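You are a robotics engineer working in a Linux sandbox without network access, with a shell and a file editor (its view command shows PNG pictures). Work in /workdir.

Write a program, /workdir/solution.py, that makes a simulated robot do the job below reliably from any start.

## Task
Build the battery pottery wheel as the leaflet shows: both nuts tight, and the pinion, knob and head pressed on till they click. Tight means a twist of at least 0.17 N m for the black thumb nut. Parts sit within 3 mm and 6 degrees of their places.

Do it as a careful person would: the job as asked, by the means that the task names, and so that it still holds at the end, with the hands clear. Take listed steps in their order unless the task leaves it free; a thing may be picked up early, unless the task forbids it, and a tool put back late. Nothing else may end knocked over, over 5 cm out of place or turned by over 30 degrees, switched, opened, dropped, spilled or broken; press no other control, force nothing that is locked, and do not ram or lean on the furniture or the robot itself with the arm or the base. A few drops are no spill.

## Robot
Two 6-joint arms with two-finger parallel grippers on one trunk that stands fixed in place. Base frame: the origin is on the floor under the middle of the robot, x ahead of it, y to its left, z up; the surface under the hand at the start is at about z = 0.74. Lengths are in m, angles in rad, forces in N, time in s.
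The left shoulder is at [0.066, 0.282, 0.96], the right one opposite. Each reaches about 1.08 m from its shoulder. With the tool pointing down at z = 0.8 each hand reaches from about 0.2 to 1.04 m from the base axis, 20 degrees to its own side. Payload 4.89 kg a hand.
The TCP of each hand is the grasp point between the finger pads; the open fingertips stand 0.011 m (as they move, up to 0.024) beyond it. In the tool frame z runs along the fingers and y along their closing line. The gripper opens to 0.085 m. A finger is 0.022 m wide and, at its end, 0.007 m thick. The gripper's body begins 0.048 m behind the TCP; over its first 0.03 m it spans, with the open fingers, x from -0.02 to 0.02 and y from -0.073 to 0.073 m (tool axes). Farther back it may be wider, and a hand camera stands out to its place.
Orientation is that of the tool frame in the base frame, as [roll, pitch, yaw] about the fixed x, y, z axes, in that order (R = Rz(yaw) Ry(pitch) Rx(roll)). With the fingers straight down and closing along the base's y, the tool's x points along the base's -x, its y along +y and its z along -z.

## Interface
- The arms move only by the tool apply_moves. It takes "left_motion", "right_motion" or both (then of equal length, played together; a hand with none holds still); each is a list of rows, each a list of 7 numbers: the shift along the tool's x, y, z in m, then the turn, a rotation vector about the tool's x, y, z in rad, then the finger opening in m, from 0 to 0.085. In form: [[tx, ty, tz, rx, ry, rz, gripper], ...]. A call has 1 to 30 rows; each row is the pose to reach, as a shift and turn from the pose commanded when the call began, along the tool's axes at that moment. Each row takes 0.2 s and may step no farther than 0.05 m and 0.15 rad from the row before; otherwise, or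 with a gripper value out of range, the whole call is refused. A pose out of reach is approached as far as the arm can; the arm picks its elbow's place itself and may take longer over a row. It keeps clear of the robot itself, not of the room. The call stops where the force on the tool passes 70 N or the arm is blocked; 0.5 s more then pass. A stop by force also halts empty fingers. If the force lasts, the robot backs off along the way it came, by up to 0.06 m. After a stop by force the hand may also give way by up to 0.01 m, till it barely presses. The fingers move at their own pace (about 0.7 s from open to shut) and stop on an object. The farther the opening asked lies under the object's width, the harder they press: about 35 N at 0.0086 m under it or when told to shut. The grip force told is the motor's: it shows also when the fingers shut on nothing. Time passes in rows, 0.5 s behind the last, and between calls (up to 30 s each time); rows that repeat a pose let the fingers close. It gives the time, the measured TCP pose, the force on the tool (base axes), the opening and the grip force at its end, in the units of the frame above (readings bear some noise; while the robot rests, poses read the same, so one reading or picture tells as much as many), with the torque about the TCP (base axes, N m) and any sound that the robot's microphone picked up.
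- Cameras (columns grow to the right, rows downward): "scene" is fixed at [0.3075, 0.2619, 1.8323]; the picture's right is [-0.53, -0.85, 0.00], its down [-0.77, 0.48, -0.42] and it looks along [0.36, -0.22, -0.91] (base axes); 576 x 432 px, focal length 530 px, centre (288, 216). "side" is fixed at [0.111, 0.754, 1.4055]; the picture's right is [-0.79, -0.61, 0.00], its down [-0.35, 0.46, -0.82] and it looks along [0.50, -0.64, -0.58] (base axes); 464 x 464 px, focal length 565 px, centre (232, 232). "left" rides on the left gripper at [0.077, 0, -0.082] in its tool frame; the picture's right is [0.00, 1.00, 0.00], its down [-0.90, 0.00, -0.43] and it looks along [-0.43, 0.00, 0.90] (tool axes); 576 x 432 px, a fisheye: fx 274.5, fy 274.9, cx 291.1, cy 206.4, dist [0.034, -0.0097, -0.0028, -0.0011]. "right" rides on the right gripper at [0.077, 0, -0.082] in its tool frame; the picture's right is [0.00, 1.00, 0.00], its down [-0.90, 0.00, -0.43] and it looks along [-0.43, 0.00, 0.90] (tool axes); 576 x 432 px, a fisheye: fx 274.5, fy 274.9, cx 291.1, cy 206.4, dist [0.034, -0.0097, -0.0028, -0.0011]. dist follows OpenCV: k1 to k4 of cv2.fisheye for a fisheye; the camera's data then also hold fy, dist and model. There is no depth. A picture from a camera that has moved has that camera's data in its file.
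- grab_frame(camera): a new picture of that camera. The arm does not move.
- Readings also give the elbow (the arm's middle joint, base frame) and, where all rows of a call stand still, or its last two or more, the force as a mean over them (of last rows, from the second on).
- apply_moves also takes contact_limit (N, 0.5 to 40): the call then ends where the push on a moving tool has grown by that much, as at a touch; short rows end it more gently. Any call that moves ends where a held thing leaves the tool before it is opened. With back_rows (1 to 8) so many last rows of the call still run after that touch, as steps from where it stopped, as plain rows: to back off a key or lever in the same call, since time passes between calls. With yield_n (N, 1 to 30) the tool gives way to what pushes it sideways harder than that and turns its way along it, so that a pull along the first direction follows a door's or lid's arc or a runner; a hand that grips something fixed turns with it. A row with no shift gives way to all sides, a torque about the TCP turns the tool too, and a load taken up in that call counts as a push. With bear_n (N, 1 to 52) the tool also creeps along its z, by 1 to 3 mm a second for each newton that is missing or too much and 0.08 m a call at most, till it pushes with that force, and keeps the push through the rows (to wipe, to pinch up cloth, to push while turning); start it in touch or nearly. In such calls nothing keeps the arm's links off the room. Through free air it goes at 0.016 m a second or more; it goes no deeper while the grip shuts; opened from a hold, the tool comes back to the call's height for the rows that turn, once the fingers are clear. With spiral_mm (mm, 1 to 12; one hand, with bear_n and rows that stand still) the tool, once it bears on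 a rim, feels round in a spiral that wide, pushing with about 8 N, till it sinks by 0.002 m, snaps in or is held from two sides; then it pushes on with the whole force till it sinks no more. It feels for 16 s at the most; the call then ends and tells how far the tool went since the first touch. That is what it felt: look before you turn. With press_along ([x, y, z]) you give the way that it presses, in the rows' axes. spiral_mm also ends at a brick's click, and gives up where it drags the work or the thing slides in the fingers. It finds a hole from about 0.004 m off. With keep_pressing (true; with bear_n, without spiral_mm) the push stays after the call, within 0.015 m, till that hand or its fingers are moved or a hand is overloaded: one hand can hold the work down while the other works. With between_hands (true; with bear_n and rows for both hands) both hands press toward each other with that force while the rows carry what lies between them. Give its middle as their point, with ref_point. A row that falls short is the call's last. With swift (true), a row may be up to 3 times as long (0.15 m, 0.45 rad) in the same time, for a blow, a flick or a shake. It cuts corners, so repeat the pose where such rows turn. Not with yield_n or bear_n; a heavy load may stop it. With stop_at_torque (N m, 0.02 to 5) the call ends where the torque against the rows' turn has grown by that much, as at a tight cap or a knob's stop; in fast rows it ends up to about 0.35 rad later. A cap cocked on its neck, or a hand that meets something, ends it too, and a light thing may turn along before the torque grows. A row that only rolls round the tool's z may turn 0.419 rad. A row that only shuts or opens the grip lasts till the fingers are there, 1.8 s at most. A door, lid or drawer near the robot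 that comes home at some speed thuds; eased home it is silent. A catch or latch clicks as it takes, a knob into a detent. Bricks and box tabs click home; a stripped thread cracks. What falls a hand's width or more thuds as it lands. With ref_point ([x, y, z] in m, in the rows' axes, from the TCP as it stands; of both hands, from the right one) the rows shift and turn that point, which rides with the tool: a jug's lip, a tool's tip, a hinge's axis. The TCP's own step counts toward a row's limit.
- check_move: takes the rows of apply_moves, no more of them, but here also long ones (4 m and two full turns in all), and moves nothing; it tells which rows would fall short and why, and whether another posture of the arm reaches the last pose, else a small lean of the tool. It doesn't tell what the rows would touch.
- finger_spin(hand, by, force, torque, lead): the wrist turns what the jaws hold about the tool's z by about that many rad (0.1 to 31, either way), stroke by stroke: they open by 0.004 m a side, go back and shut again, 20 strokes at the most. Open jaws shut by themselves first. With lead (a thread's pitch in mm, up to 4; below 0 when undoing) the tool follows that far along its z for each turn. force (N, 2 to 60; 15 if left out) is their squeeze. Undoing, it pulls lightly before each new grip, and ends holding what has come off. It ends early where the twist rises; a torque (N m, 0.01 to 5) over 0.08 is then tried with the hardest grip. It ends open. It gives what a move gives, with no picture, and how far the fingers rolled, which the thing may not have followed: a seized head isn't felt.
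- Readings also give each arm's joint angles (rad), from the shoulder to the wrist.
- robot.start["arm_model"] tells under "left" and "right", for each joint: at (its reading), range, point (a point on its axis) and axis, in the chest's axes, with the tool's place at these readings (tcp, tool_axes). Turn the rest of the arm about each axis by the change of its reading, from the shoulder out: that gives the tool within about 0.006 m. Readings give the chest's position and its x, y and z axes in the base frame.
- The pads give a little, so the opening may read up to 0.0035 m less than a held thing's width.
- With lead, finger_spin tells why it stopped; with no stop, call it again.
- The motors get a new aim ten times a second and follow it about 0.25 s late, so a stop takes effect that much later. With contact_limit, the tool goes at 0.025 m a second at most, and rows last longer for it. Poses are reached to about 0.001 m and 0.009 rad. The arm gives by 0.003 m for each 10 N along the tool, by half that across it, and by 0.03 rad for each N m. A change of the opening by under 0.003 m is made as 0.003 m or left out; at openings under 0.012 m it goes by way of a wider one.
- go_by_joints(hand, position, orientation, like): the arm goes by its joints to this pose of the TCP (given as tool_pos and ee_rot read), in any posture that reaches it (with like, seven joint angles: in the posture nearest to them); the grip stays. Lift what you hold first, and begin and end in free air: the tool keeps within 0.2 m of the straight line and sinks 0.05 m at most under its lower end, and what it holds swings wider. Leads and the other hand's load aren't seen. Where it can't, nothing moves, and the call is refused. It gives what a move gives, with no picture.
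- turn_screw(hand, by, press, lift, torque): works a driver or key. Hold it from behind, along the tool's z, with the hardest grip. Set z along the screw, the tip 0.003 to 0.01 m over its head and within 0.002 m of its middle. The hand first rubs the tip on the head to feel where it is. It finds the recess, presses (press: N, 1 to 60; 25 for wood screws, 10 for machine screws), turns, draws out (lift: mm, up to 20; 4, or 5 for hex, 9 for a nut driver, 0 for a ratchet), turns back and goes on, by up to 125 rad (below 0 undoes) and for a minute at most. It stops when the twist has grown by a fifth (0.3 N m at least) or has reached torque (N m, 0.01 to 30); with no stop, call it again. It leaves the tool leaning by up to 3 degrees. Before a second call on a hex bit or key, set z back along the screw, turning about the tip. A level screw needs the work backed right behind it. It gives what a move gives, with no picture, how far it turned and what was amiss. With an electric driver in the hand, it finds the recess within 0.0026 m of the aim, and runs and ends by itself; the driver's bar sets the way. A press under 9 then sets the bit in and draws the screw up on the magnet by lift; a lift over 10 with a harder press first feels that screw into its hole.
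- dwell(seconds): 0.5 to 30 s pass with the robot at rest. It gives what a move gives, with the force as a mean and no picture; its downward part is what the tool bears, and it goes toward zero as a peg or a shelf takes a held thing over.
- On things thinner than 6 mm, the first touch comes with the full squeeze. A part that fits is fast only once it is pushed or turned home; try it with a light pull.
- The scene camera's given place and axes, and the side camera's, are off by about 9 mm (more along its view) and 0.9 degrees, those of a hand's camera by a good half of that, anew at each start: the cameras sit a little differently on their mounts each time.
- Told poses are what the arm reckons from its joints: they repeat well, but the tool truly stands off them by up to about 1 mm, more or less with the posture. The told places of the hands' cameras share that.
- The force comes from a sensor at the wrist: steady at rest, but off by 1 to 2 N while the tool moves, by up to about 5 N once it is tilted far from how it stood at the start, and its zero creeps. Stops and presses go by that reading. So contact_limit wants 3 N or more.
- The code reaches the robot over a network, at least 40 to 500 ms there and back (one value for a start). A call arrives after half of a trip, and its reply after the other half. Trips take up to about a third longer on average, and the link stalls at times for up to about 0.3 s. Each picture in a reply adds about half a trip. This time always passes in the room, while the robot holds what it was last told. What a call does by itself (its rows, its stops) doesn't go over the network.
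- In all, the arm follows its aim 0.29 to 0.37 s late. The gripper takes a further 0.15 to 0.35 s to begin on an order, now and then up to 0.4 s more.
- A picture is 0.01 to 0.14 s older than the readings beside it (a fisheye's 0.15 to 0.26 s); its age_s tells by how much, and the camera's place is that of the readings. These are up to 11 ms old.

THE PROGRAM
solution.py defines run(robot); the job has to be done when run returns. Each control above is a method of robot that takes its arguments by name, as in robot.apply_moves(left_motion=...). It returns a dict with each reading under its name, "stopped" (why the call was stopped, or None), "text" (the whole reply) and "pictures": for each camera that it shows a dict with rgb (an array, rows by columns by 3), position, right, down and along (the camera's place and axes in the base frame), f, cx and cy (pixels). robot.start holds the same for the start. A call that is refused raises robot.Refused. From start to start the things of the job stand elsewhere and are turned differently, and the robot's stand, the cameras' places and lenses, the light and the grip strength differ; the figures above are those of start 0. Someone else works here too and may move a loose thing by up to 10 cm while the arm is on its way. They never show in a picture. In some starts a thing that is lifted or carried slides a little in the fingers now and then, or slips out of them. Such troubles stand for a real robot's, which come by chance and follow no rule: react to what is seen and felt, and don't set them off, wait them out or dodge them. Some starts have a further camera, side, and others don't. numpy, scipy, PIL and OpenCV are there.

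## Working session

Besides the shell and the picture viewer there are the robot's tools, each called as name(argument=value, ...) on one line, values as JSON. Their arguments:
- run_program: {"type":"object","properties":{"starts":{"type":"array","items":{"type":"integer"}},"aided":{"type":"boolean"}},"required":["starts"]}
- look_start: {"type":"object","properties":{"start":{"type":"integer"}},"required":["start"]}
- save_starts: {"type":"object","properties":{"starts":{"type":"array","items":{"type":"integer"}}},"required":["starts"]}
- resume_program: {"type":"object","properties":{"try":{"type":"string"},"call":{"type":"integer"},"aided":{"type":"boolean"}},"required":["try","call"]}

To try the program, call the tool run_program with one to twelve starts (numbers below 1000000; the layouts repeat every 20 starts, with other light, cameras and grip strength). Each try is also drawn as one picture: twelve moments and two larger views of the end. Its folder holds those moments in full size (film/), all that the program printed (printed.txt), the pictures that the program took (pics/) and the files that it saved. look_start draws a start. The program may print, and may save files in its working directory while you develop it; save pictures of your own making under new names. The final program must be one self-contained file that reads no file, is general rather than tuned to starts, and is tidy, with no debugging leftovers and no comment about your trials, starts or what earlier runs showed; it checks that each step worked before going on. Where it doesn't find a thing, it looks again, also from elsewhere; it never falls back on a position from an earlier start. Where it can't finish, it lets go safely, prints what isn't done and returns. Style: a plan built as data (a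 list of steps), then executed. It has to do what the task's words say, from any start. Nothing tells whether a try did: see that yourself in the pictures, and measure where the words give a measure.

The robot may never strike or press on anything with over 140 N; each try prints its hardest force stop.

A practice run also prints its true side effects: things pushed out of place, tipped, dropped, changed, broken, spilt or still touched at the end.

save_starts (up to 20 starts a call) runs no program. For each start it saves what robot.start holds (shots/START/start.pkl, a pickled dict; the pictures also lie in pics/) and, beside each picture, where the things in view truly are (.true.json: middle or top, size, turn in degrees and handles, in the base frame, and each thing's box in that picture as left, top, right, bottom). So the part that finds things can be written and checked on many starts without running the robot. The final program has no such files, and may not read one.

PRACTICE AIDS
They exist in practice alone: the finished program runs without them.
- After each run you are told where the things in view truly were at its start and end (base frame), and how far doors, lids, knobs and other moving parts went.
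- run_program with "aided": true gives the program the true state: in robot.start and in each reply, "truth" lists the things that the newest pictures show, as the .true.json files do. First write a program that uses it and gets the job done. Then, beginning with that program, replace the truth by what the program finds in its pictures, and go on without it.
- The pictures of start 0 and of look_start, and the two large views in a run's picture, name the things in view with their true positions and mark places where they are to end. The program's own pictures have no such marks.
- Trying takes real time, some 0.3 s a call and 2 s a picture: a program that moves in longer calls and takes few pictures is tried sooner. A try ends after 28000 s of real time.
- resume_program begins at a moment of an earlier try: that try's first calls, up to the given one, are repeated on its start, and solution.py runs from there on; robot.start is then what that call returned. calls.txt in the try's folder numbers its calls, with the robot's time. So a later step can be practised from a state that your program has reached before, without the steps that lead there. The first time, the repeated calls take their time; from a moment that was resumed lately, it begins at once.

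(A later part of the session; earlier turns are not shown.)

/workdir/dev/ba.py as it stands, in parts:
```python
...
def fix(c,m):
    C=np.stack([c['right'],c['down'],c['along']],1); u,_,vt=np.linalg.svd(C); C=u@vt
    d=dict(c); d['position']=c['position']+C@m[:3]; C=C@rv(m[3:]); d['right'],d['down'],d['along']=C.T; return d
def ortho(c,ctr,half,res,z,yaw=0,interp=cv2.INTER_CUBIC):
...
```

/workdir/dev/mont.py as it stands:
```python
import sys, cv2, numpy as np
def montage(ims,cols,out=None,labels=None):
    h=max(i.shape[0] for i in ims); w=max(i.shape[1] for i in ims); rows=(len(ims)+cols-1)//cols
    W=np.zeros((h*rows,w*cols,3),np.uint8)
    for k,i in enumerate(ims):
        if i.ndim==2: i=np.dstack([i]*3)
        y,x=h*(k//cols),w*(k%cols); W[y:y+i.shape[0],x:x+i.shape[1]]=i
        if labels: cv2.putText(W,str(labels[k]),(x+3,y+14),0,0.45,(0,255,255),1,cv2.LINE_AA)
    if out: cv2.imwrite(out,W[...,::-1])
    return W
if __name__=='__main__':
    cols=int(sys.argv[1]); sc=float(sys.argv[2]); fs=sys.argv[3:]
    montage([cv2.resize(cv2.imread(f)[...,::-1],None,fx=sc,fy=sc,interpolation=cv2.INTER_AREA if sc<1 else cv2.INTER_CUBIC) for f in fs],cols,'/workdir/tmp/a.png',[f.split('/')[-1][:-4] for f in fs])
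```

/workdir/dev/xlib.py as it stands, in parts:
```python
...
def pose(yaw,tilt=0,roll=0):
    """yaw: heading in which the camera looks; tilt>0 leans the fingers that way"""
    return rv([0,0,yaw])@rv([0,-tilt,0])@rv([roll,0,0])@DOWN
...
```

View /workdir/tmp/a.png

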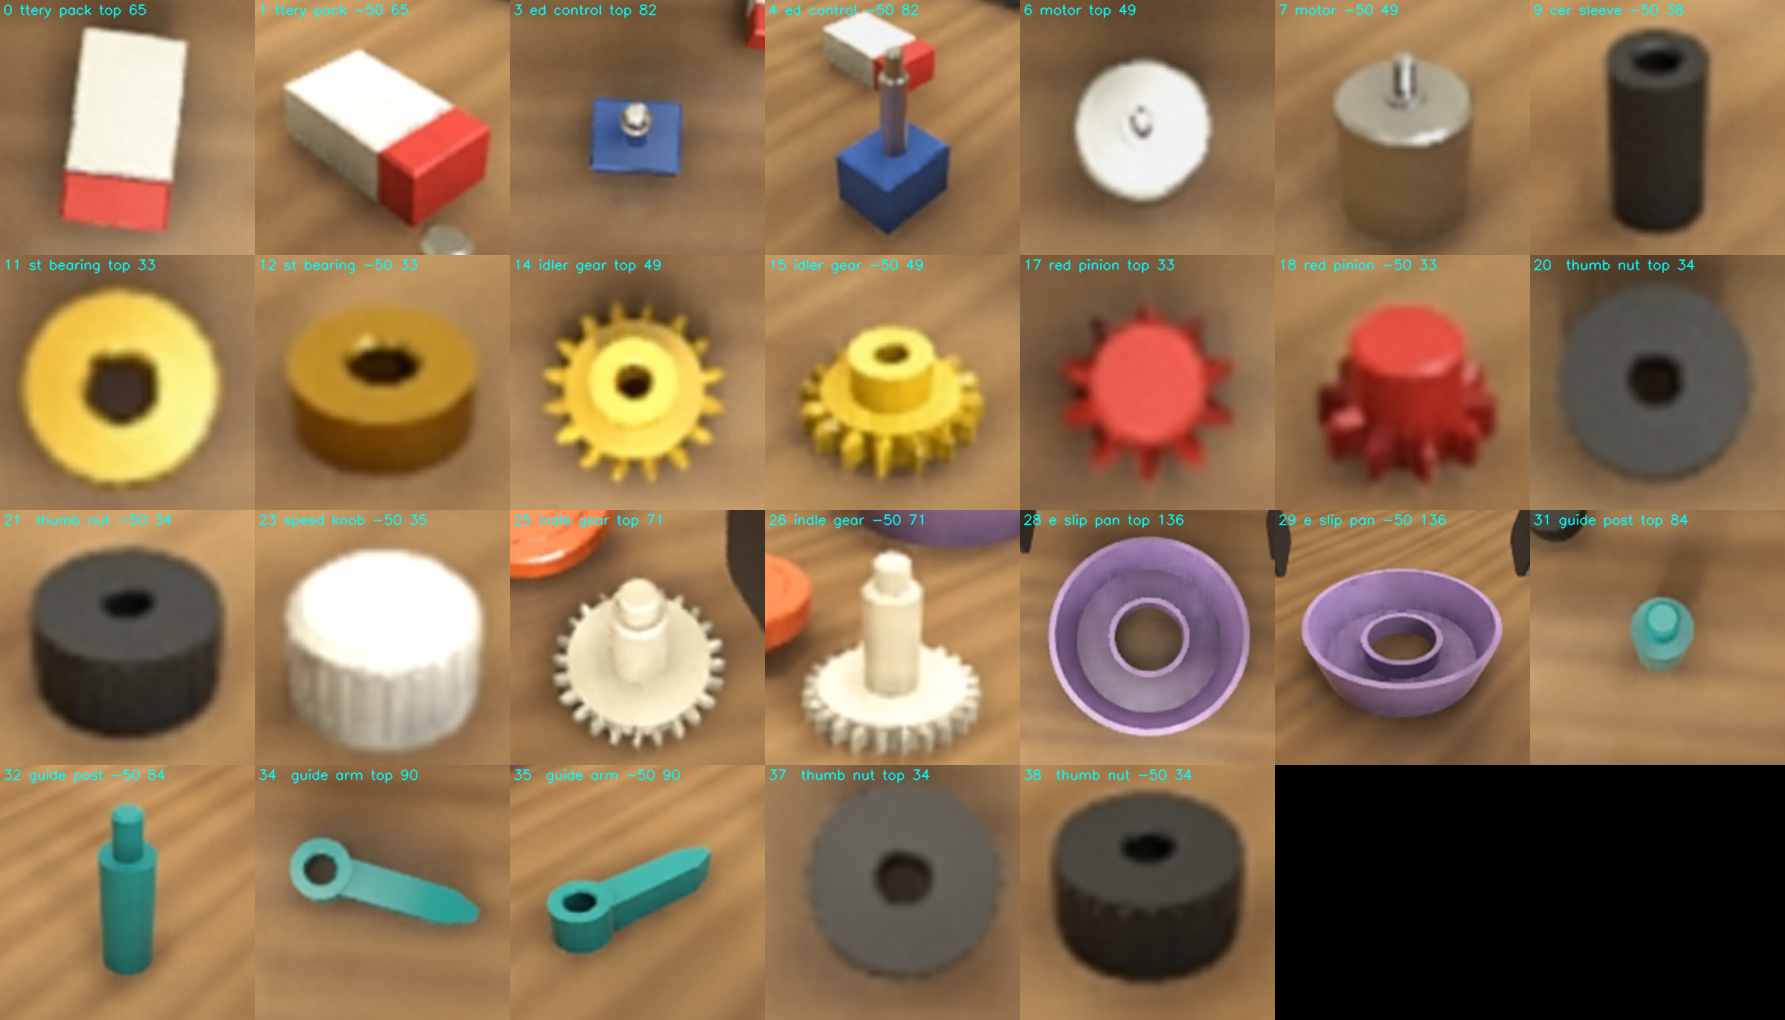

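```bash
cd /workdir
cat > dev/vis.py <<'E'
import numpy as np, cv2
from scipy.spatial.transform import Rotation
MM = 0.001

def rot(vector):
    return Rotation.from_rotvec(vector).as_matrix()

def frame(position=(0, 0, 0), axes=None):
    T = np.eye(4)
    T[:3, 3] = position
    if axes is not None:
        T[:3, :3] = axes
    return T

def upright(x, y, z, yaw=0.0):
    return frame((x, y, z), rot([0, 0, yaw]))

def nudge(step):
    return frame(step[:3], rot(step[3:]))

def carry(T, points):
    return np.asarray(points) @ T[:3, :3].T + T[:3, 3]

inv = np.linalg.inv

def unit(v):
    return v / np.maximum(np.linalg.norm(v, axis=-1, keepdims=True), 1e-12)

class Lathe:
    def __init__(self, colour, profile, at=(0, 0), drawn=True):
        self.colour, self.drawn = colour, drawn
        self.profile = np.array(profile, float) * MM
        self.at = np.array([*at, 0.0]) * MM

    def hit(self, eye, d):
        o = eye - self.at
        best = np.full(len(d), np.inf)
        for (r0, z0), (r1, z1) in zip(self.profile, self.profile[1:]):
            if z0 == z1:
                t = (z0 - o[2]) / d[:, 2]
                r = np.hypot(o[0] + t * d[:, 0], o[1] + t * d[:, 1])
                found = [(t, (r >= min(r0, r1)) & (r <= max(r0, r1)))]
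            else:
                k = (r1 - r0) / (z1 - z0)
                r = r0 + k * (o[2] - z0)
                a = d[:, 0] ** 2 + d[:, 1] ** 2 - (k * d[:, 2]) ** 2
                b = o[0] * d[:, 0] + o[1] * d[:, 1] - r * k * d[:, 2]
                root = b * b - a * (o[0] ** 2 + o[1] ** 2 - r * r)
                found = []
                for sign in (-1, 1):
                    t = (sign * np.sqrt(np.maximum(root, 0)) - b) / a
                    z = o[2] + t * d[:, 2]
                    found.append((t, (root > 0) & (z >= min(z0, z1)) & (z <= max(z0, z1))))
            for t, inside in found:
                best = np.where(inside & (t > 0) & (t < best), t, best)
        return best

    def curves(self, eye, step):
        o = eye - self.at
        for r, z in self.profile:
            if r > 0:
                a = np.linspace(0, 2 * np.pi, max(12, int(6.283 * r / step)) + 1)
                yield self.at + np.c_[r * np.cos(a), r * np.sin(a), z + 0 * a]
        for (r0, z0), (r1, z1) in zip(self.profile, self.profile[1:]):
            if z1 > z0:
                c = (r0 + (r1 - r0) * (o[2] - z0) / (z1 - z0)) / np.hypot(o[0], o[1])
                if abs(c) < 1:
                    for a in np.arctan2(o[1], o[0]) + np.array([-1, 1]) * np.arccos(c):
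                        ends = [[(r + 2e-5) * np.cos(a), (r + 2e-5) * np.sin(a), z] for r, z in ((r0, z0), (r1, z1))]
                        yield self.at + line(*ends, step)

def line(a, b, step):
    return np.linspace(a, b, int(np.linalg.norm(np.subtract(b, a)) / step + 0.4137) + 2)

class Prism:
    def __init__(self, colour, outline, z0, z1, drawn=True):
        self.colour, self.drawn = colour, drawn
        self.outline, self.z = np.array(outline, float) * MM, (z0 * MM, z1 * MM)
        side = unit(np.roll(self.outline, -1, 0) - self.outline)
        self.normals = np.r_[np.c_[side[:, 1], -side[:, 0], 0 * side[:, 0]], [[0, 0, -1], [0, 0, 1]]]
        self.offsets = np.r_[(self.normals[:-2, :2] * self.outline).sum(1), -self.z[0], self.z[1]]

    def hit(self, eye, d):
        rate = d @ self.normals.T + 1e-15
        t = (self.offsets - self.normals @ eye) / rate
        enter, leave = np.where(rate < 0, t, 0).max(1), np.where(rate > 0, t, np.inf).min(1)
        return np.where(enter < leave, enter, np.inf)

    def curves(self, eye, step):
        for a, b in zip(self.outline, np.roll(self.outline, -1, 0)):
            for z in self.z:
                yield line([*a, z], [*b, z], step)
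            yield line([*a, self.z[0]], [*a, self.z[1]], step)

def box(colour, x, y, dx, dy, z0, z1, drawn=True):
    corners = [(x + i * dx / 2, y + j * dy / 2) for i, j in ((-1, -1), (1, -1), (1, 1), (-1, 1))]
    return Prism(colour, corners, z0, z1, drawn)

def pocket(colour, x, y, dx, dy, wall, z0, z1):
    return ([box(colour, x + s * (dx + wall) / 2, y, wall, dy + 2 * wall, z0, z1) for s in (-1, 1)]
            + [box(colour, x, y + s * (dy + wall) / 2, dx + 2 * wall, wall, z0, z1) for s in (-1, 1)])

def cast(scene, eye, d):
    depth, which = np.full(len(d), np.inf), np.full(len(d), -1)
    k = 0
    for solids, T in scene:
        o, local = carry(inv(T), eye), d @ T[:3, :3] + 1e-12
        for s in solids:
            t = s.hit(o, local)
            which[t < depth] = k
            depth = np.minimum(depth, t)
            k += 1
    return depth, which

def outline(solids, eye, step):
    curves = [c for s in solids if s.drawn for c in s.curves(eye, step)]
    return (np.concatenate([(c[1:] + c[:-1]) / 2 for c in curves]),
            np.concatenate([unit(np.diff(c, axis=0)) for c in curves]))

class View:
    def __init__(self, picture):
        self.rgb = picture['rgb']
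        u, _, vt = np.linalg.svd(np.c_[picture['right'], picture['down'], picture['along']])
        self.told = frame(picture['position'], u @ vt)
        self.pose = self.told
        self.focal = np.array([picture['f'], picture.get('fy', picture['f'])])
        self.centre = np.array([picture['cx'], picture['cy']])
        self.dist = picture.get('dist')
        smooth = cv2.GaussianBlur(self.rgb.astype(np.float32), (0, 0), 0.6)
        self.smooth = smooth
        self.slopes = [cv2.Scharr(smooth, -1, 1 - k, k, scale=1 / 32) for k in (0, 1)]

    def bend(self, angle):
        return 1 + np.polyval([*self.dist[::-1], 0], angle * angle)

    def pixels(self, q):
        r = np.maximum(np.hypot(q[..., 0], q[..., 1]), 1e-9)
        angle = np.arctan2(r, q[..., 2])
        scale = 1 / q[..., 2] if self.dist is None else angle * self.bend(angle) / r
        return self.centre + self.focal * q[..., :2] * scale[..., None]

    def project(self, points):
        return self.pixels(carry(inv(self.pose), points))

    def rays(self, uv):
        xy = (np.asarray(uv, float) - self.centre) / self.focal
        r = np.linalg.norm(xy, axis=-1, keepdims=True)
        angle = np.arctan(r) if self.dist is None else r
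        for _ in range(0 if self.dist is None else 5):
            angle = r / self.bend(angle)
        return np.concatenate([unit(xy) * np.sin(angle), np.cos(angle)], -1) @ self.pose[:3, :3].T

    def inside(self, uv):
        size = np.array(self.rgb.shape[1::-1])
        ok = ((uv > 3) & (uv < size - 4)).all(-1)
        return ok if self.dist is None else ok & (np.linalg.norm(uv - self.centre, axis=-1) < 285)

def sample(image, uv):
    flat = uv.reshape(-1, 2).astype(np.float32)
    n = len(flat)
    flat = np.resize(flat, (n // 1024 + 1, 1024, 2))
    out = cv2.remap(image, flat, None, cv2.INTER_LINEAR, borderMode=cv2.BORDER_REPLICATE)
    return out.reshape(-1, *image.shape[2:])[:n].reshape(*uv.shape[:-1], *image.shape[2:])

def visible(view, scene, points):
    eye = view.pose[:3, 3]
    return view.inside(view.project(points)) & (cast(scene, eye, unit(points - eye))[0] > np.linalg.norm(points - eye, axis=1) - 0.4 * MM)

def normals(view, points, tangents):
    uv = view.project(points)
    t = unit(view.project(points + 0.1 * MM * tangents) - uv)
    return uv, np.c_[-t[:, 1], t[:, 0]]

def response(view, uv, n):
    gx, gy = (sample(g, uv) for g in view.slopes)
    nx, ny = n[..., :1], n[..., 1:]
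    across, along = np.linalg.norm(gx * nx + gy * ny, axis=-1), np.linalg.norm(gy * nx - gx * ny, axis=-1)
    return across * across ** 2 / (across ** 2 + 2 * along ** 2 + 1e-6)

def nearest_edge(view, uv, n, reach):
    s = np.arange(-np.ceil(4 * reach) - 2, np.ceil(4 * reach) + 3) / 2
    r = response(view, uv[:, None] + s[:, None] * n[:, None], n[:, None])
    a, b, c = r[:, :-2], r[:, 1:-1], r[:, 2:]
    merit = np.where((b >= a) & (b > c), np.sqrt(b), 0) * np.exp(-0.5 * (s[1:-1] / reach) ** 2)
    i, k = np.arange(len(uv)), merit.argmax(1)
    a, b, c = a[i, k], b[i, k], c[i, k]
    offset = s[k + 1] + 0.25 * (a - c) / np.minimum(a - 2 * b + c, -1e-6)
    strength = np.where(merit[i, k] > 0, b * b / (b * b + 36), 0)
    return np.where(strength > 0, offset, 0), strength
E
cat > dev/dims.py <<'E'
from vis import *
from mont import montage
import pickle
def dimfit(views,build,P,free,reaches=(3,2,1.5,1,1,0.8,0.8),step=1.5*MM,pervw=0,occl=None):
    """P: dict of params incl. X,Y,Z (mm), YAW (deg), M0..M5 (mm, mrad)"""
    P=dict(P); keys=list(free)
    E=[np.zeros(6) for v in views]
    def state(P):
        return build(P),upright(P['X']*MM,P['Y']*MM,P['Z']*MM,np.radians(P['YAW'])),nudge(np.array([P[f'M{i}'] for i in range(6)])*MM)
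    for reach in reaches:
        S,T,M=state(P); pert=[state({**P,k:P[k]+1e-3}) for k in keys]
        H=np.eye(len(keys))*0.3; g=np.zeros(len(keys)); st=[]; back=[]
        for v,e in zip(views,E):
            v.pose=v.told@M@nudge(e*MM); eye=carry(inv(T),v.pose[:3,3]); p,t=outline(S,eye,step); W=carry(T,p)
            ok=visible(v,[(S,T)]+(occl(v) if occl else []),W)
            uv,n=normals(v,W[ok],t[ok]@T[:3,:3].T); off,w=nearest_edge(v,uv,n,reach); w=w/(1+(off/(0.5*reach))**2)
            J=[]
            for k,(S2,T2,M2) in zip(keys,pert):
                p2=p if k in('X','Y','Z','YAW') or k[0]=='M' else outline(S2,eye,step)[0]
                J.append(((v.pixels(carry(inv(v.told@M2@nudge(e*MM))@T2,p2[ok]))-uv)*n).sum(1)/1e-3 if len(p2)==len(p) else 0*off)
            J=np.array(J).T
            A=J.T@(J*w[:,None]); b=J.T@(w*off)
            if pervw:
                K=np.array([((v.pixels(carry(inv(v.pose@nudge(np.eye(6)[i]*1e-6)),W[ok]))-uv)*n).sum(1)/1e-3 for i in range(6)]).T
                pr=np.diag(1/np.array([1,1,1,3,3,3.])**2)/pervw**2
                D=np.linalg.inv(K.T@(K*w[:,None])+pr); B=J.T@(K*w[:,None]); c=K.T@(w*off)-pr@e
                A=A-B@D@B.T; b=b-B@D@c; back.append((D,B,c))
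            H+=A; g+=b; st.append((np.sqrt((w*off**2).sum()/w.sum()),w.mean()))
        d=np.linalg.solve(H,g)
        for k,x in zip(keys,d): P[k]+=x
        for e,(D,B,c) in zip(E,back): e+=D@(c-B.T@d)
    print('rms,w',np.mean(st,0).round(2),' '.join(f'{k}={P[k]:.2f}' for k in keys))
    S,T,M=state(P)
    for v,e in zip(views,E): v.pose=v.told@M@nudge(e*MM)
    return P,S,T,np.array(E)
def overlay(v,S,T,size=600,others=(),margin=8):
    p,t=outline(S,carry(inv(T),v.pose[:3,3]),1.2*MM); W=carry(T,p); a=v.project(W); uv=a[visible(v,[(S,T)]+list(others),W)]
    c=(a.max(0)+a.min(0))/2; h=(a.max(0)-a.min(0)).max()/2+margin; s=size/2/h
    im=cv2.warpAffine(v.rgb,np.array([[s,0,size/2-s*c[0]],[0,s,size/2-s*c[1]]]),(size,size),flags=cv2.INTER_CUBIC)
    for q in (uv-c)*s+size/2: cv2.circle(im,tuple((q*16).astype(int)),12,(255,0,255),-1,cv2.LINE_AA,4)
    return im
def rod(col,steps,at=(0,0),z=0,hole=0):
    pr=[(hole,z)]
    for r,top in steps: pr+=[(r,z),(r,top)]; z=top
    return Lathe(col,pr+[(hole,z)]+([pr[0]] if hole else []),at)
def finger_boxes(w):
    tip=11+13*(1-(w/85)**2)
    return [b for s in(-1,1) for b in (box('f',0,s*(w/2+6),24,14,tip-42,tip+1),box('f',0,s*(w/2+20),42,38,-70,tip-34))]+[box('f',0,0,70,100,-120,-55)]
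E
cat > tmp/v.py <<'E'
import sys; sys.path.insert(0,'/workdir/dev')
from dims import *
L=pickle.load(open('/workdir/runs/003_start12/log.pkl','rb'))
V=[View(l['cam']) for l in L]
for v,l in zip(V,L): v.tool=frame(l['mp'],l['mR'])
occl=lambda v:[(finger_boxes(85),v.tool)]
m=np.load('/workdir/tmp/m12l.npy')*1000
def cover(P):
    return [box('g',0,0,P['dx'],P['dy'],0,P['h']),rod('g',[(P['br'],P['bh'])],(P['bx'],P['by']),P['h'],P['bi']),rod('g',[(P['pr'],P['ph'])],(P['px'],P['py']),P['h'])]+[Lathe('k',[(P[r],P['h']+.01),(0,P['h']+.01)],at) for r,at in (('hr',(P['hx'],P['hy'])),('hr',(-P['hx'],-P['hy'])),('kr',(P['kx'],P['ky'])))]
P=dict(X=841.5,Y=468.5,Z=740,YAW=-137,dx=190,dy=120,h=54,br=17,bh=68,bx=-38,by=0,bi=9,pr=4.5,ph=70,px=36,py=34,hr=4,hx=80,hy=45,kr=5.5,kx=62,ky=-30,**{f'M{i}':m[i] for i in range(6)})
P,S,T,E=dimfit(V[30:],cover,P,[k for k in P if k not in('Z',)],occl=occl,step=2.5*MM)
P,S,T,E=dimfit(V[30:],cover,P,[k for k in P if k not in('Z',)],(1,1,1,.8),occl=occl,step=2.5*MM,pervw=0.5)
print(E.std(0).round(2))
ims=[overlay(V[i],S,T) for i in (31,37,43)]
def chassis(P):
    h=P['h']
    return [box('d',0,0,P['dx'],P['dy'],0,P['h0']),box('d',0,0,P['dx']-2*P['led'],P['dy']-2*P['led'],P['h0'],h),
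      *pocket('d',P['bx'],P['by'],P['bdx'],P['bdy'],P['wall'],h,P['bh']),*pocket('d',P['cx'],P['cy'],P['cdx'],P['cdy'],P['wall'],h,P['ch']),
      box('r',P['rx'],P['by'],P['rdx'],P['rdy'],h,h+.2),rod('d',[(P['mr'],P['mh'])],(P['mx'],P['my']),h,P['mi']),
      rod('s',[(P['ir'],P['ih'])],(P['ix'],P['iy']),h),rod('d',[(P['sr'],P['sh']),(P['sr2'],P['sh2'])],(P['sx'],P['sy']),h)]+[rod('d',[(P['pr'],P['ph']),(P['pr2'],P['ph2'])],(s*P['px'],s*P['py']),h) for s in(-1,1)]
Q=dict(X=747,Y=116.5,Z=740,YAW=-92,dx=190,dy=120,h0=5,h=8,led=2.5,bx=10,by=-37.5,bdx=50,bdy=28,wall=2.5,bh=16,cx=62,cy=-30,cdx=32,cdy=26,ch=16,rx=27.5,rdx=12,rdy=24,mr=16.5,mi=14,mh=16,mx=27,my=24,ir=3,ih=50,ix=1,iy=17,sr=9,sh=25,sr2=4,sh2=60,sx=-38,sy=0,pr=6,ph=56,pr2=3.3,ph2=72,px=80,py=45,**{f'M{i}':P[f'M{i}'] for i in range(6)})
Q,S,T,E=dimfit(V[:30:1],chassis,Q,[k for k in Q if k not in('Z',)],(2,1.5,1.5,1,1,.8),occl=occl,step=2.5*MM,pervw=0.5)
print(E.std(0).round(2))
ims+=[overlay(V[i],S,T) for i in (1,7,22)]
pickle.dump((P,Q),open('/workdir/tmp/pq.pkl','wb'))
montage(ims,3,'/workdir/tmp/a.png')
E
time python3 tmp/v.py
```

```text
rms,w [0.28 0.61] X=840.17 Y=469.44 YAW=-136.91 dx=189.94 dy=119.92 h=53.52 br=16.90 bh=68.34 bx=-36.26 by=0.24 bi=9.19 pr=4.59 ph=66.96 px=36.35 py=34.19 hr=3.72 hx=79.88 hy=44.97 kr=5.56 kx=61.92 ky=-29.96 M0=0.19 M1=-2.74 M2=-4.53 M3=-11.07 M4=-8.58 M5=2.58
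rms,w [0.24 0.67] X=840.17 Y=469.50 YAW=-136.93 dx=190.04 dy=120.04 h=53.53 br=16.73 bh=69.41 bx=-35.48 by=-0.17 bi=8.76 pr=4.63 ph=66.63 px=36.33 py=34.11 hr=3.72 hx=79.95 hy=45.02 kr=5.56 kx=61.97 ky=-30.00 M0=0.34 M1=-2.78 M2=-4.74 M3=-11.32 M4=-9.09 M5=2.86
[0.08 0.11 0.18 0.44 0.24 0.52]
rms,w [0.48 0.31] X=746.39 Y=117.03 YAW=-91.97 dx=193.21 dy=122.79 h0=6.61 h=9.72 led=1.91 bx=10.46 by=-37.62 bdx=52.30 bdy=28.93 wall=2.23 bh=13.59 cx=63.24 cy=-30.57 cdx=32.82 cdy=26.77 ch=15.67 rx=28.10 rdx=13.01 rdy=26.93 mr=16.25 mi=15.24 mh=13.31 mx=27.73 my=25.01 ir=2.61 ih=51.89 ix=0.67 iy=17.00 sr=8.81 sh=27.28 sr2=3.72 sh2=60.98 sx=-37.16 sy=-0.30 pr=5.84 ph=57.61 pr2=3.09 ph2=71.20 px=81.78 py=46.12 M0=0.12 M1=-3.80 M2=-8.21 M3=-11.79 M4=-8.30 M5=-0.47
[0.2  0.31 0.48 0.81 0.89 1.26]
real	0m41.641s
user	0m57.141s
sys	0m0.505s
```

View /workdir/tmp/a.png

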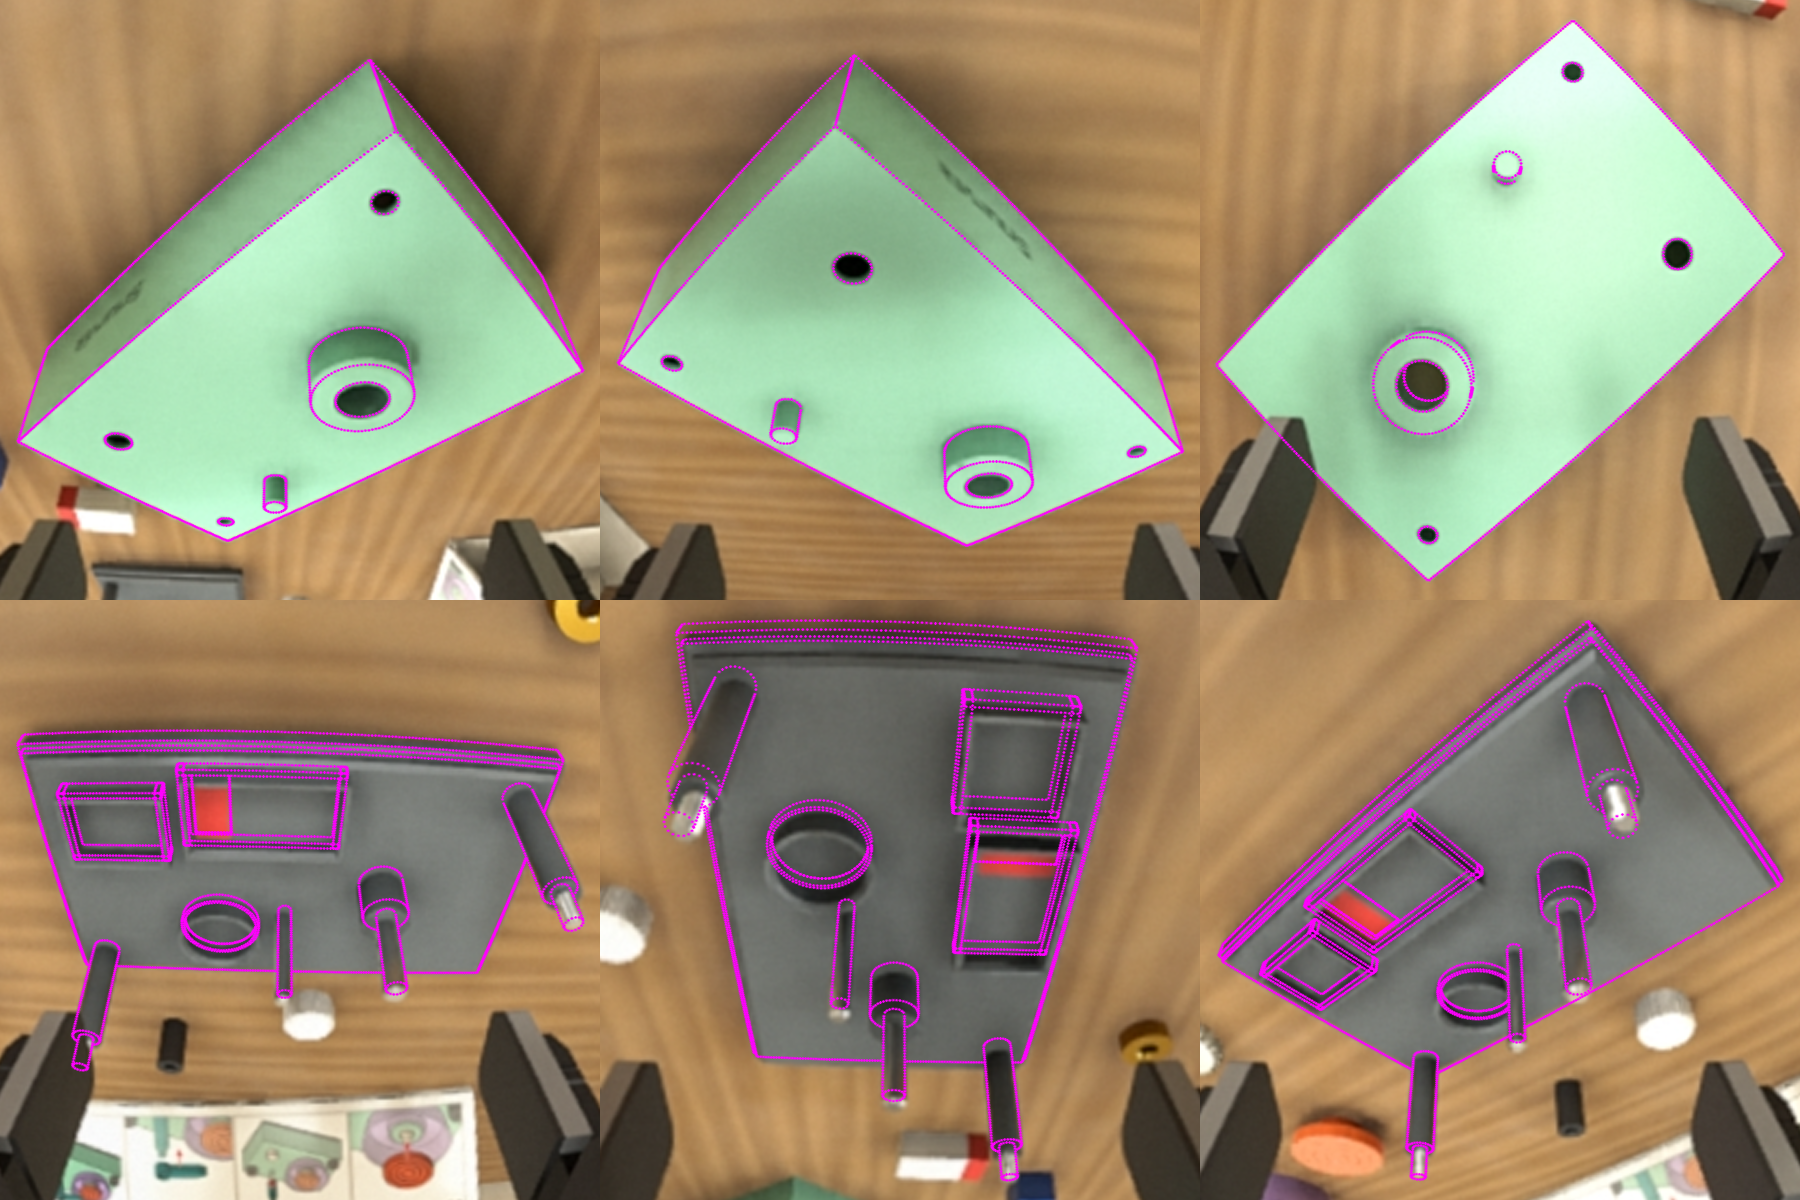

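```bash
cd /workdir; cat > tmp/v.py <<'E'
import sys; sys.path.insert(0,'/workdir/dev')
from dims import *
L=pickle.load(open('/workdir/runs/003_start12/log.pkl','rb')); P,Q=pickle.load(open('/workdir/tmp/pq.pkl','rb'))
V=[View(l['cam']) for l in L[:30]]; M=nudge(np.array([P[f'M{i}'] for i in range(6)])*MM)
for v in V: v.pose=v.told@M
T=upright(.7466,.117,.74,np.radians(-92))
def section(v,c,half=22,z0=-4,z1=78,res=1/7):
    e=carry(inv(T),v.pose[:3,3])/MM; d=unit(np.r_[c,0]-[e[0],e[1],0]); r=np.array([d[1],-d[0],0])
    s,z=np.meshgrid(np.arange(-half,half,res),np.arange(z1,z0,-res)); W=carry(T,(np.r_[c,0]+s[...,None]*r+z[...,None]*np.array([0,0,1]))*MM)
    uv=v.project(W).astype(np.float32); im=cv2.remap(v.rgb,uv,None,cv2.INTER_CUBIC); im=np.clip(im*1.4,0,255).astype(np.uint8)
    for zz in range(0,z1,5): y=int((z1-zz)/res); im[y,::5]=(255,255,0); cv2.putText(im,str(zz),(0,y),0,0.4,(0,255,255))
    for x in range(-15,16,5): im[::5,int((x+half)/res)]=(255,255,0)
    return im
ims=[]
for i in (1,25):
    for c in ((-36,0),(1,19),(28,24),(80,45),(-80,-45),(62,-30) if i==1 else (10,-37)): ims.append(section(V[i],c))
montage(ims,6,'/workdir/tmp/a.png')
E
time python3 tmp/v.py
```

```text
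real	0m1.161s
user	0m0.936s
sys	0m0.387s
```

View /workdir/tmp/a.png

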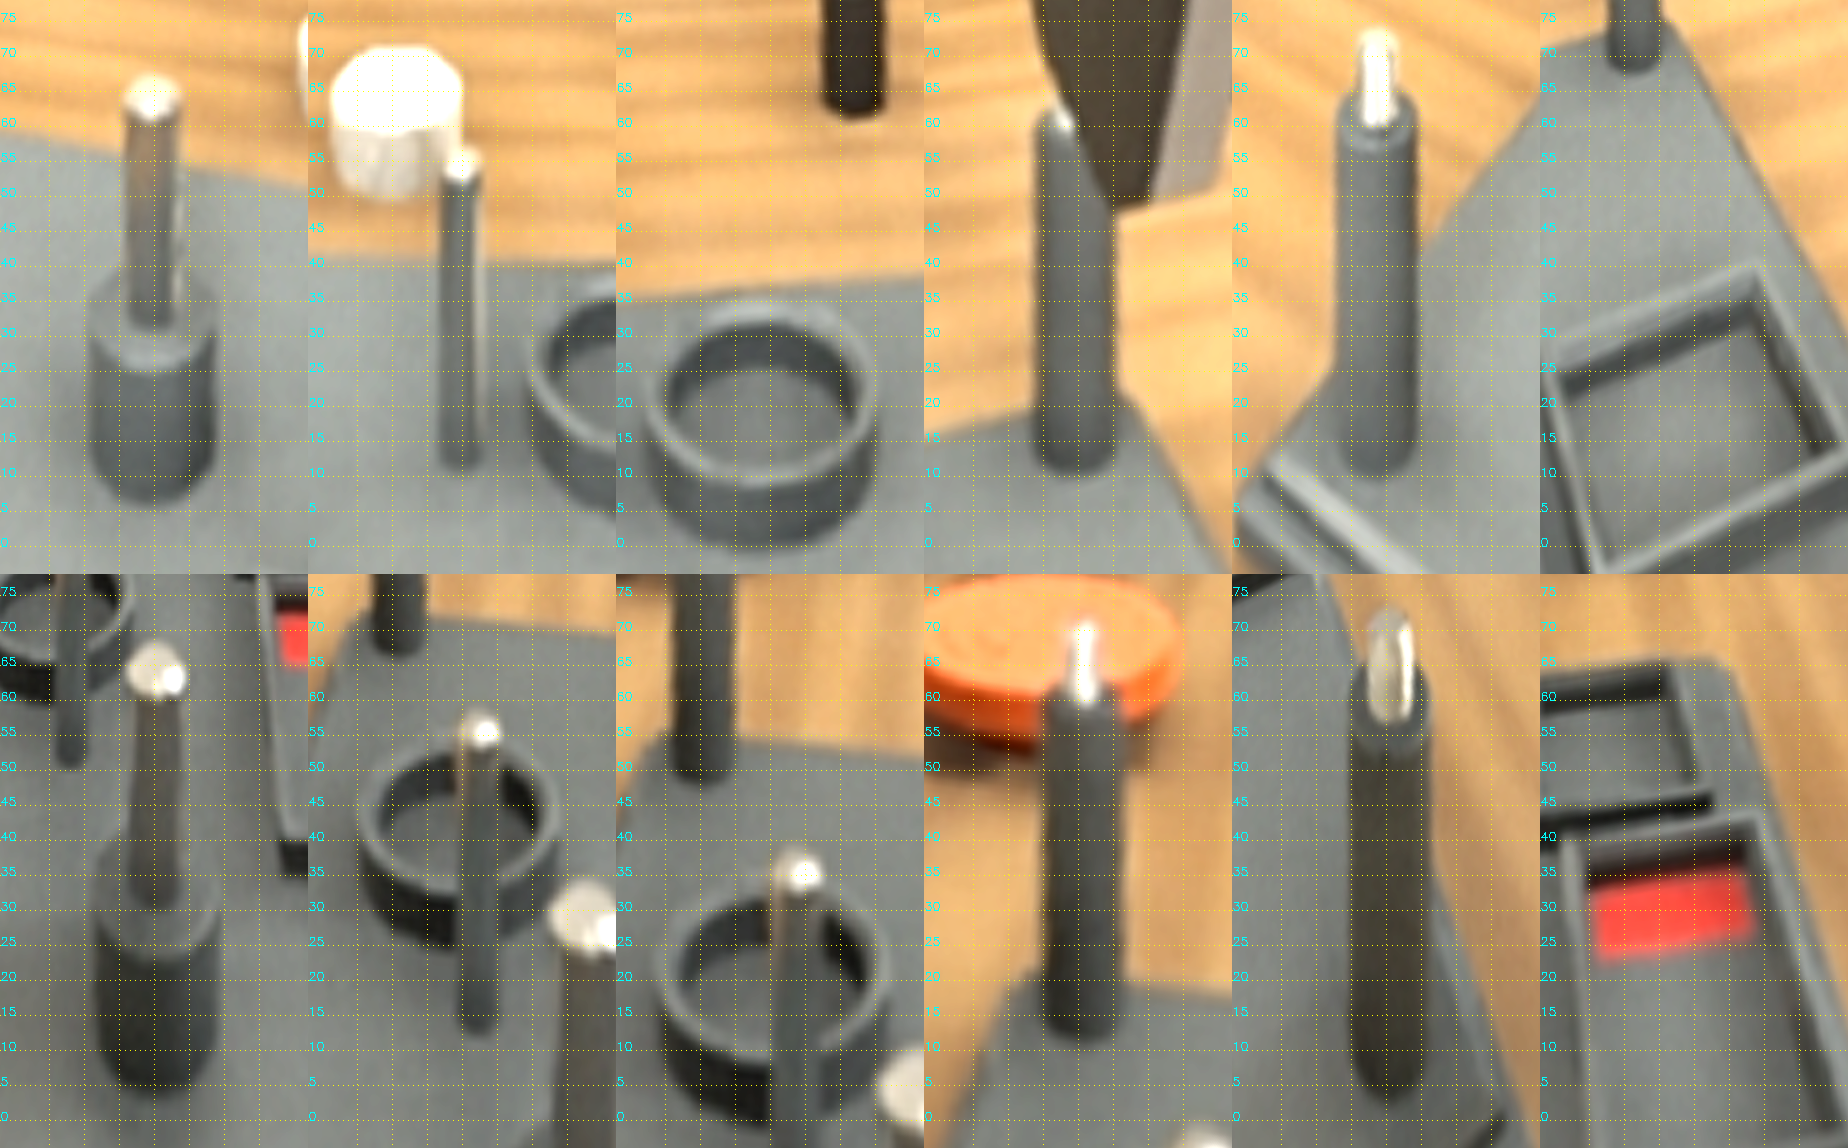

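```bash
cd /workdir; cat > tmp/v.py <<'E'
import os; os.environ['OMP_NUM_THREADS']='1'; os.environ['OPENBLAS_NUM_THREADS']='1'
import sys; sys.path.insert(0,'/workdir/dev')
from dims import *
L=pickle.load(open('/workdir/runs/003_start12/log.pkl','rb')); P,Q=pickle.load(open('/workdir/tmp/pq.pkl','rb'))
V=[View(l['cam']) for l in L]
for v,l in zip(V,L): v.tool=frame(l['mp'],l['mR'])
occl=lambda v:[(finger_boxes(85),v.tool)]
def chassis(P):
    h=P['h']
    return [box('d',0,0,P['dx'],P['dy'],0,P['h0']),box('d',0,0,P['dx']-2*P['led'],P['dy']-2*P['led'],P['h0'],h),
      *pocket('d',P['bx'],P['by'],P['bdx'],P['bdy'],P['wall'],h,P['bh']),*pocket('d',P['cx'],P['cy'],P['cdx'],P['cdy'],P['wall'],h,P['ch']),
      box('r',P['rx'],P['by'],P['rdx'],P['rdy'],h,h+.2),rod('d',[(P['mr'],P['mh'])],(P['mx'],P['my']),h,P['mi']),
      rod('s',[(P['ir'],P['ih'])],(P['ix'],P['iy']),h),rod('d',[(P['sr'],P['sh']),(P['sr2'],P['sh2'])],(P['sx'],P['sy']),h)]+[rod('d',[(P['pr'],P['ph']),(P['pr2'],P['ph2'])],(s*P['px'],s*P['py']),h) for s in(-1,1)]
Q=dict(X=746.6,Y=117,Z=740,YAW=-92,dx=190,dy=120,h0=9,h=13.5,led=3,bx=10,by=-37,bdx=49.5,bdy=27.5,wall=2.5,bh=21,cx=62,cy=-30,cdx=31.5,cdy=25.5,ch=21,rx=27.5,rdx=12,rdy=25,mr=16.3,mi=13.7,mh=21.5,mx=27,my=24,ir=3,ih=55,ix=0.6,iy=18,sr=9,sh=32,sr2=4,sh2=64,sx=-36,sy=0,pr=6,ph=60,pr2=3,ph2=71,px=80,py=45,**{f'M{i}':P[f'M{i}'] for i in range(6)})
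Q,S,T,E=dimfit(V[:30:1],chassis,Q,[k for k in Q if k not in('Z','dx','dy','px','py') and k[0]!='M'],(1.5,1.5,1,1,.8,.8,.8),occl=occl,step=2.5*MM,pervw=0.2)
print(E.std(0).round(2),E.mean(0).round(2))
ims=[overlay(V[i],S,T,900) for i in (1,7,22,2)]
pickle.dump((P,Q),open('/workdir/tmp/pq.pkl','wb'))
montage([i[100:800] for i in ims],2,'/workdir/tmp/a.png')
E
time python3 tmp/v.py
```

```text
rms,w [0.46 0.35] X=746.28 Y=117.78 YAW=-92.21 h0=8.96 h=14.46 led=2.46 bx=10.69 by=-36.46 bdx=50.11 bdy=28.62 wall=2.06 bh=21.86 cx=62.43 cy=-29.95 cdx=32.60 cdy=26.11 ch=20.89 rx=27.97 rdx=12.58 rdy=25.88 mr=15.13 mi=14.52 mh=21.42 mx=27.27 my=23.93 ir=2.58 ih=56.33 ix=1.36 iy=16.78 sr=8.84 sh=34.27 sr2=3.75 sh2=64.41 sx=-35.30 sy=-0.22 pr=5.72 ph=61.46 pr2=2.76 ph2=71.62
[0.13 0.14 0.21 0.32 0.24 0.26] [-0.04 -0.01  0.08 -0.07 -0.08 -0.  ]
real	0m43.533s
user	0m41.351s
sys	0m0.450s
```

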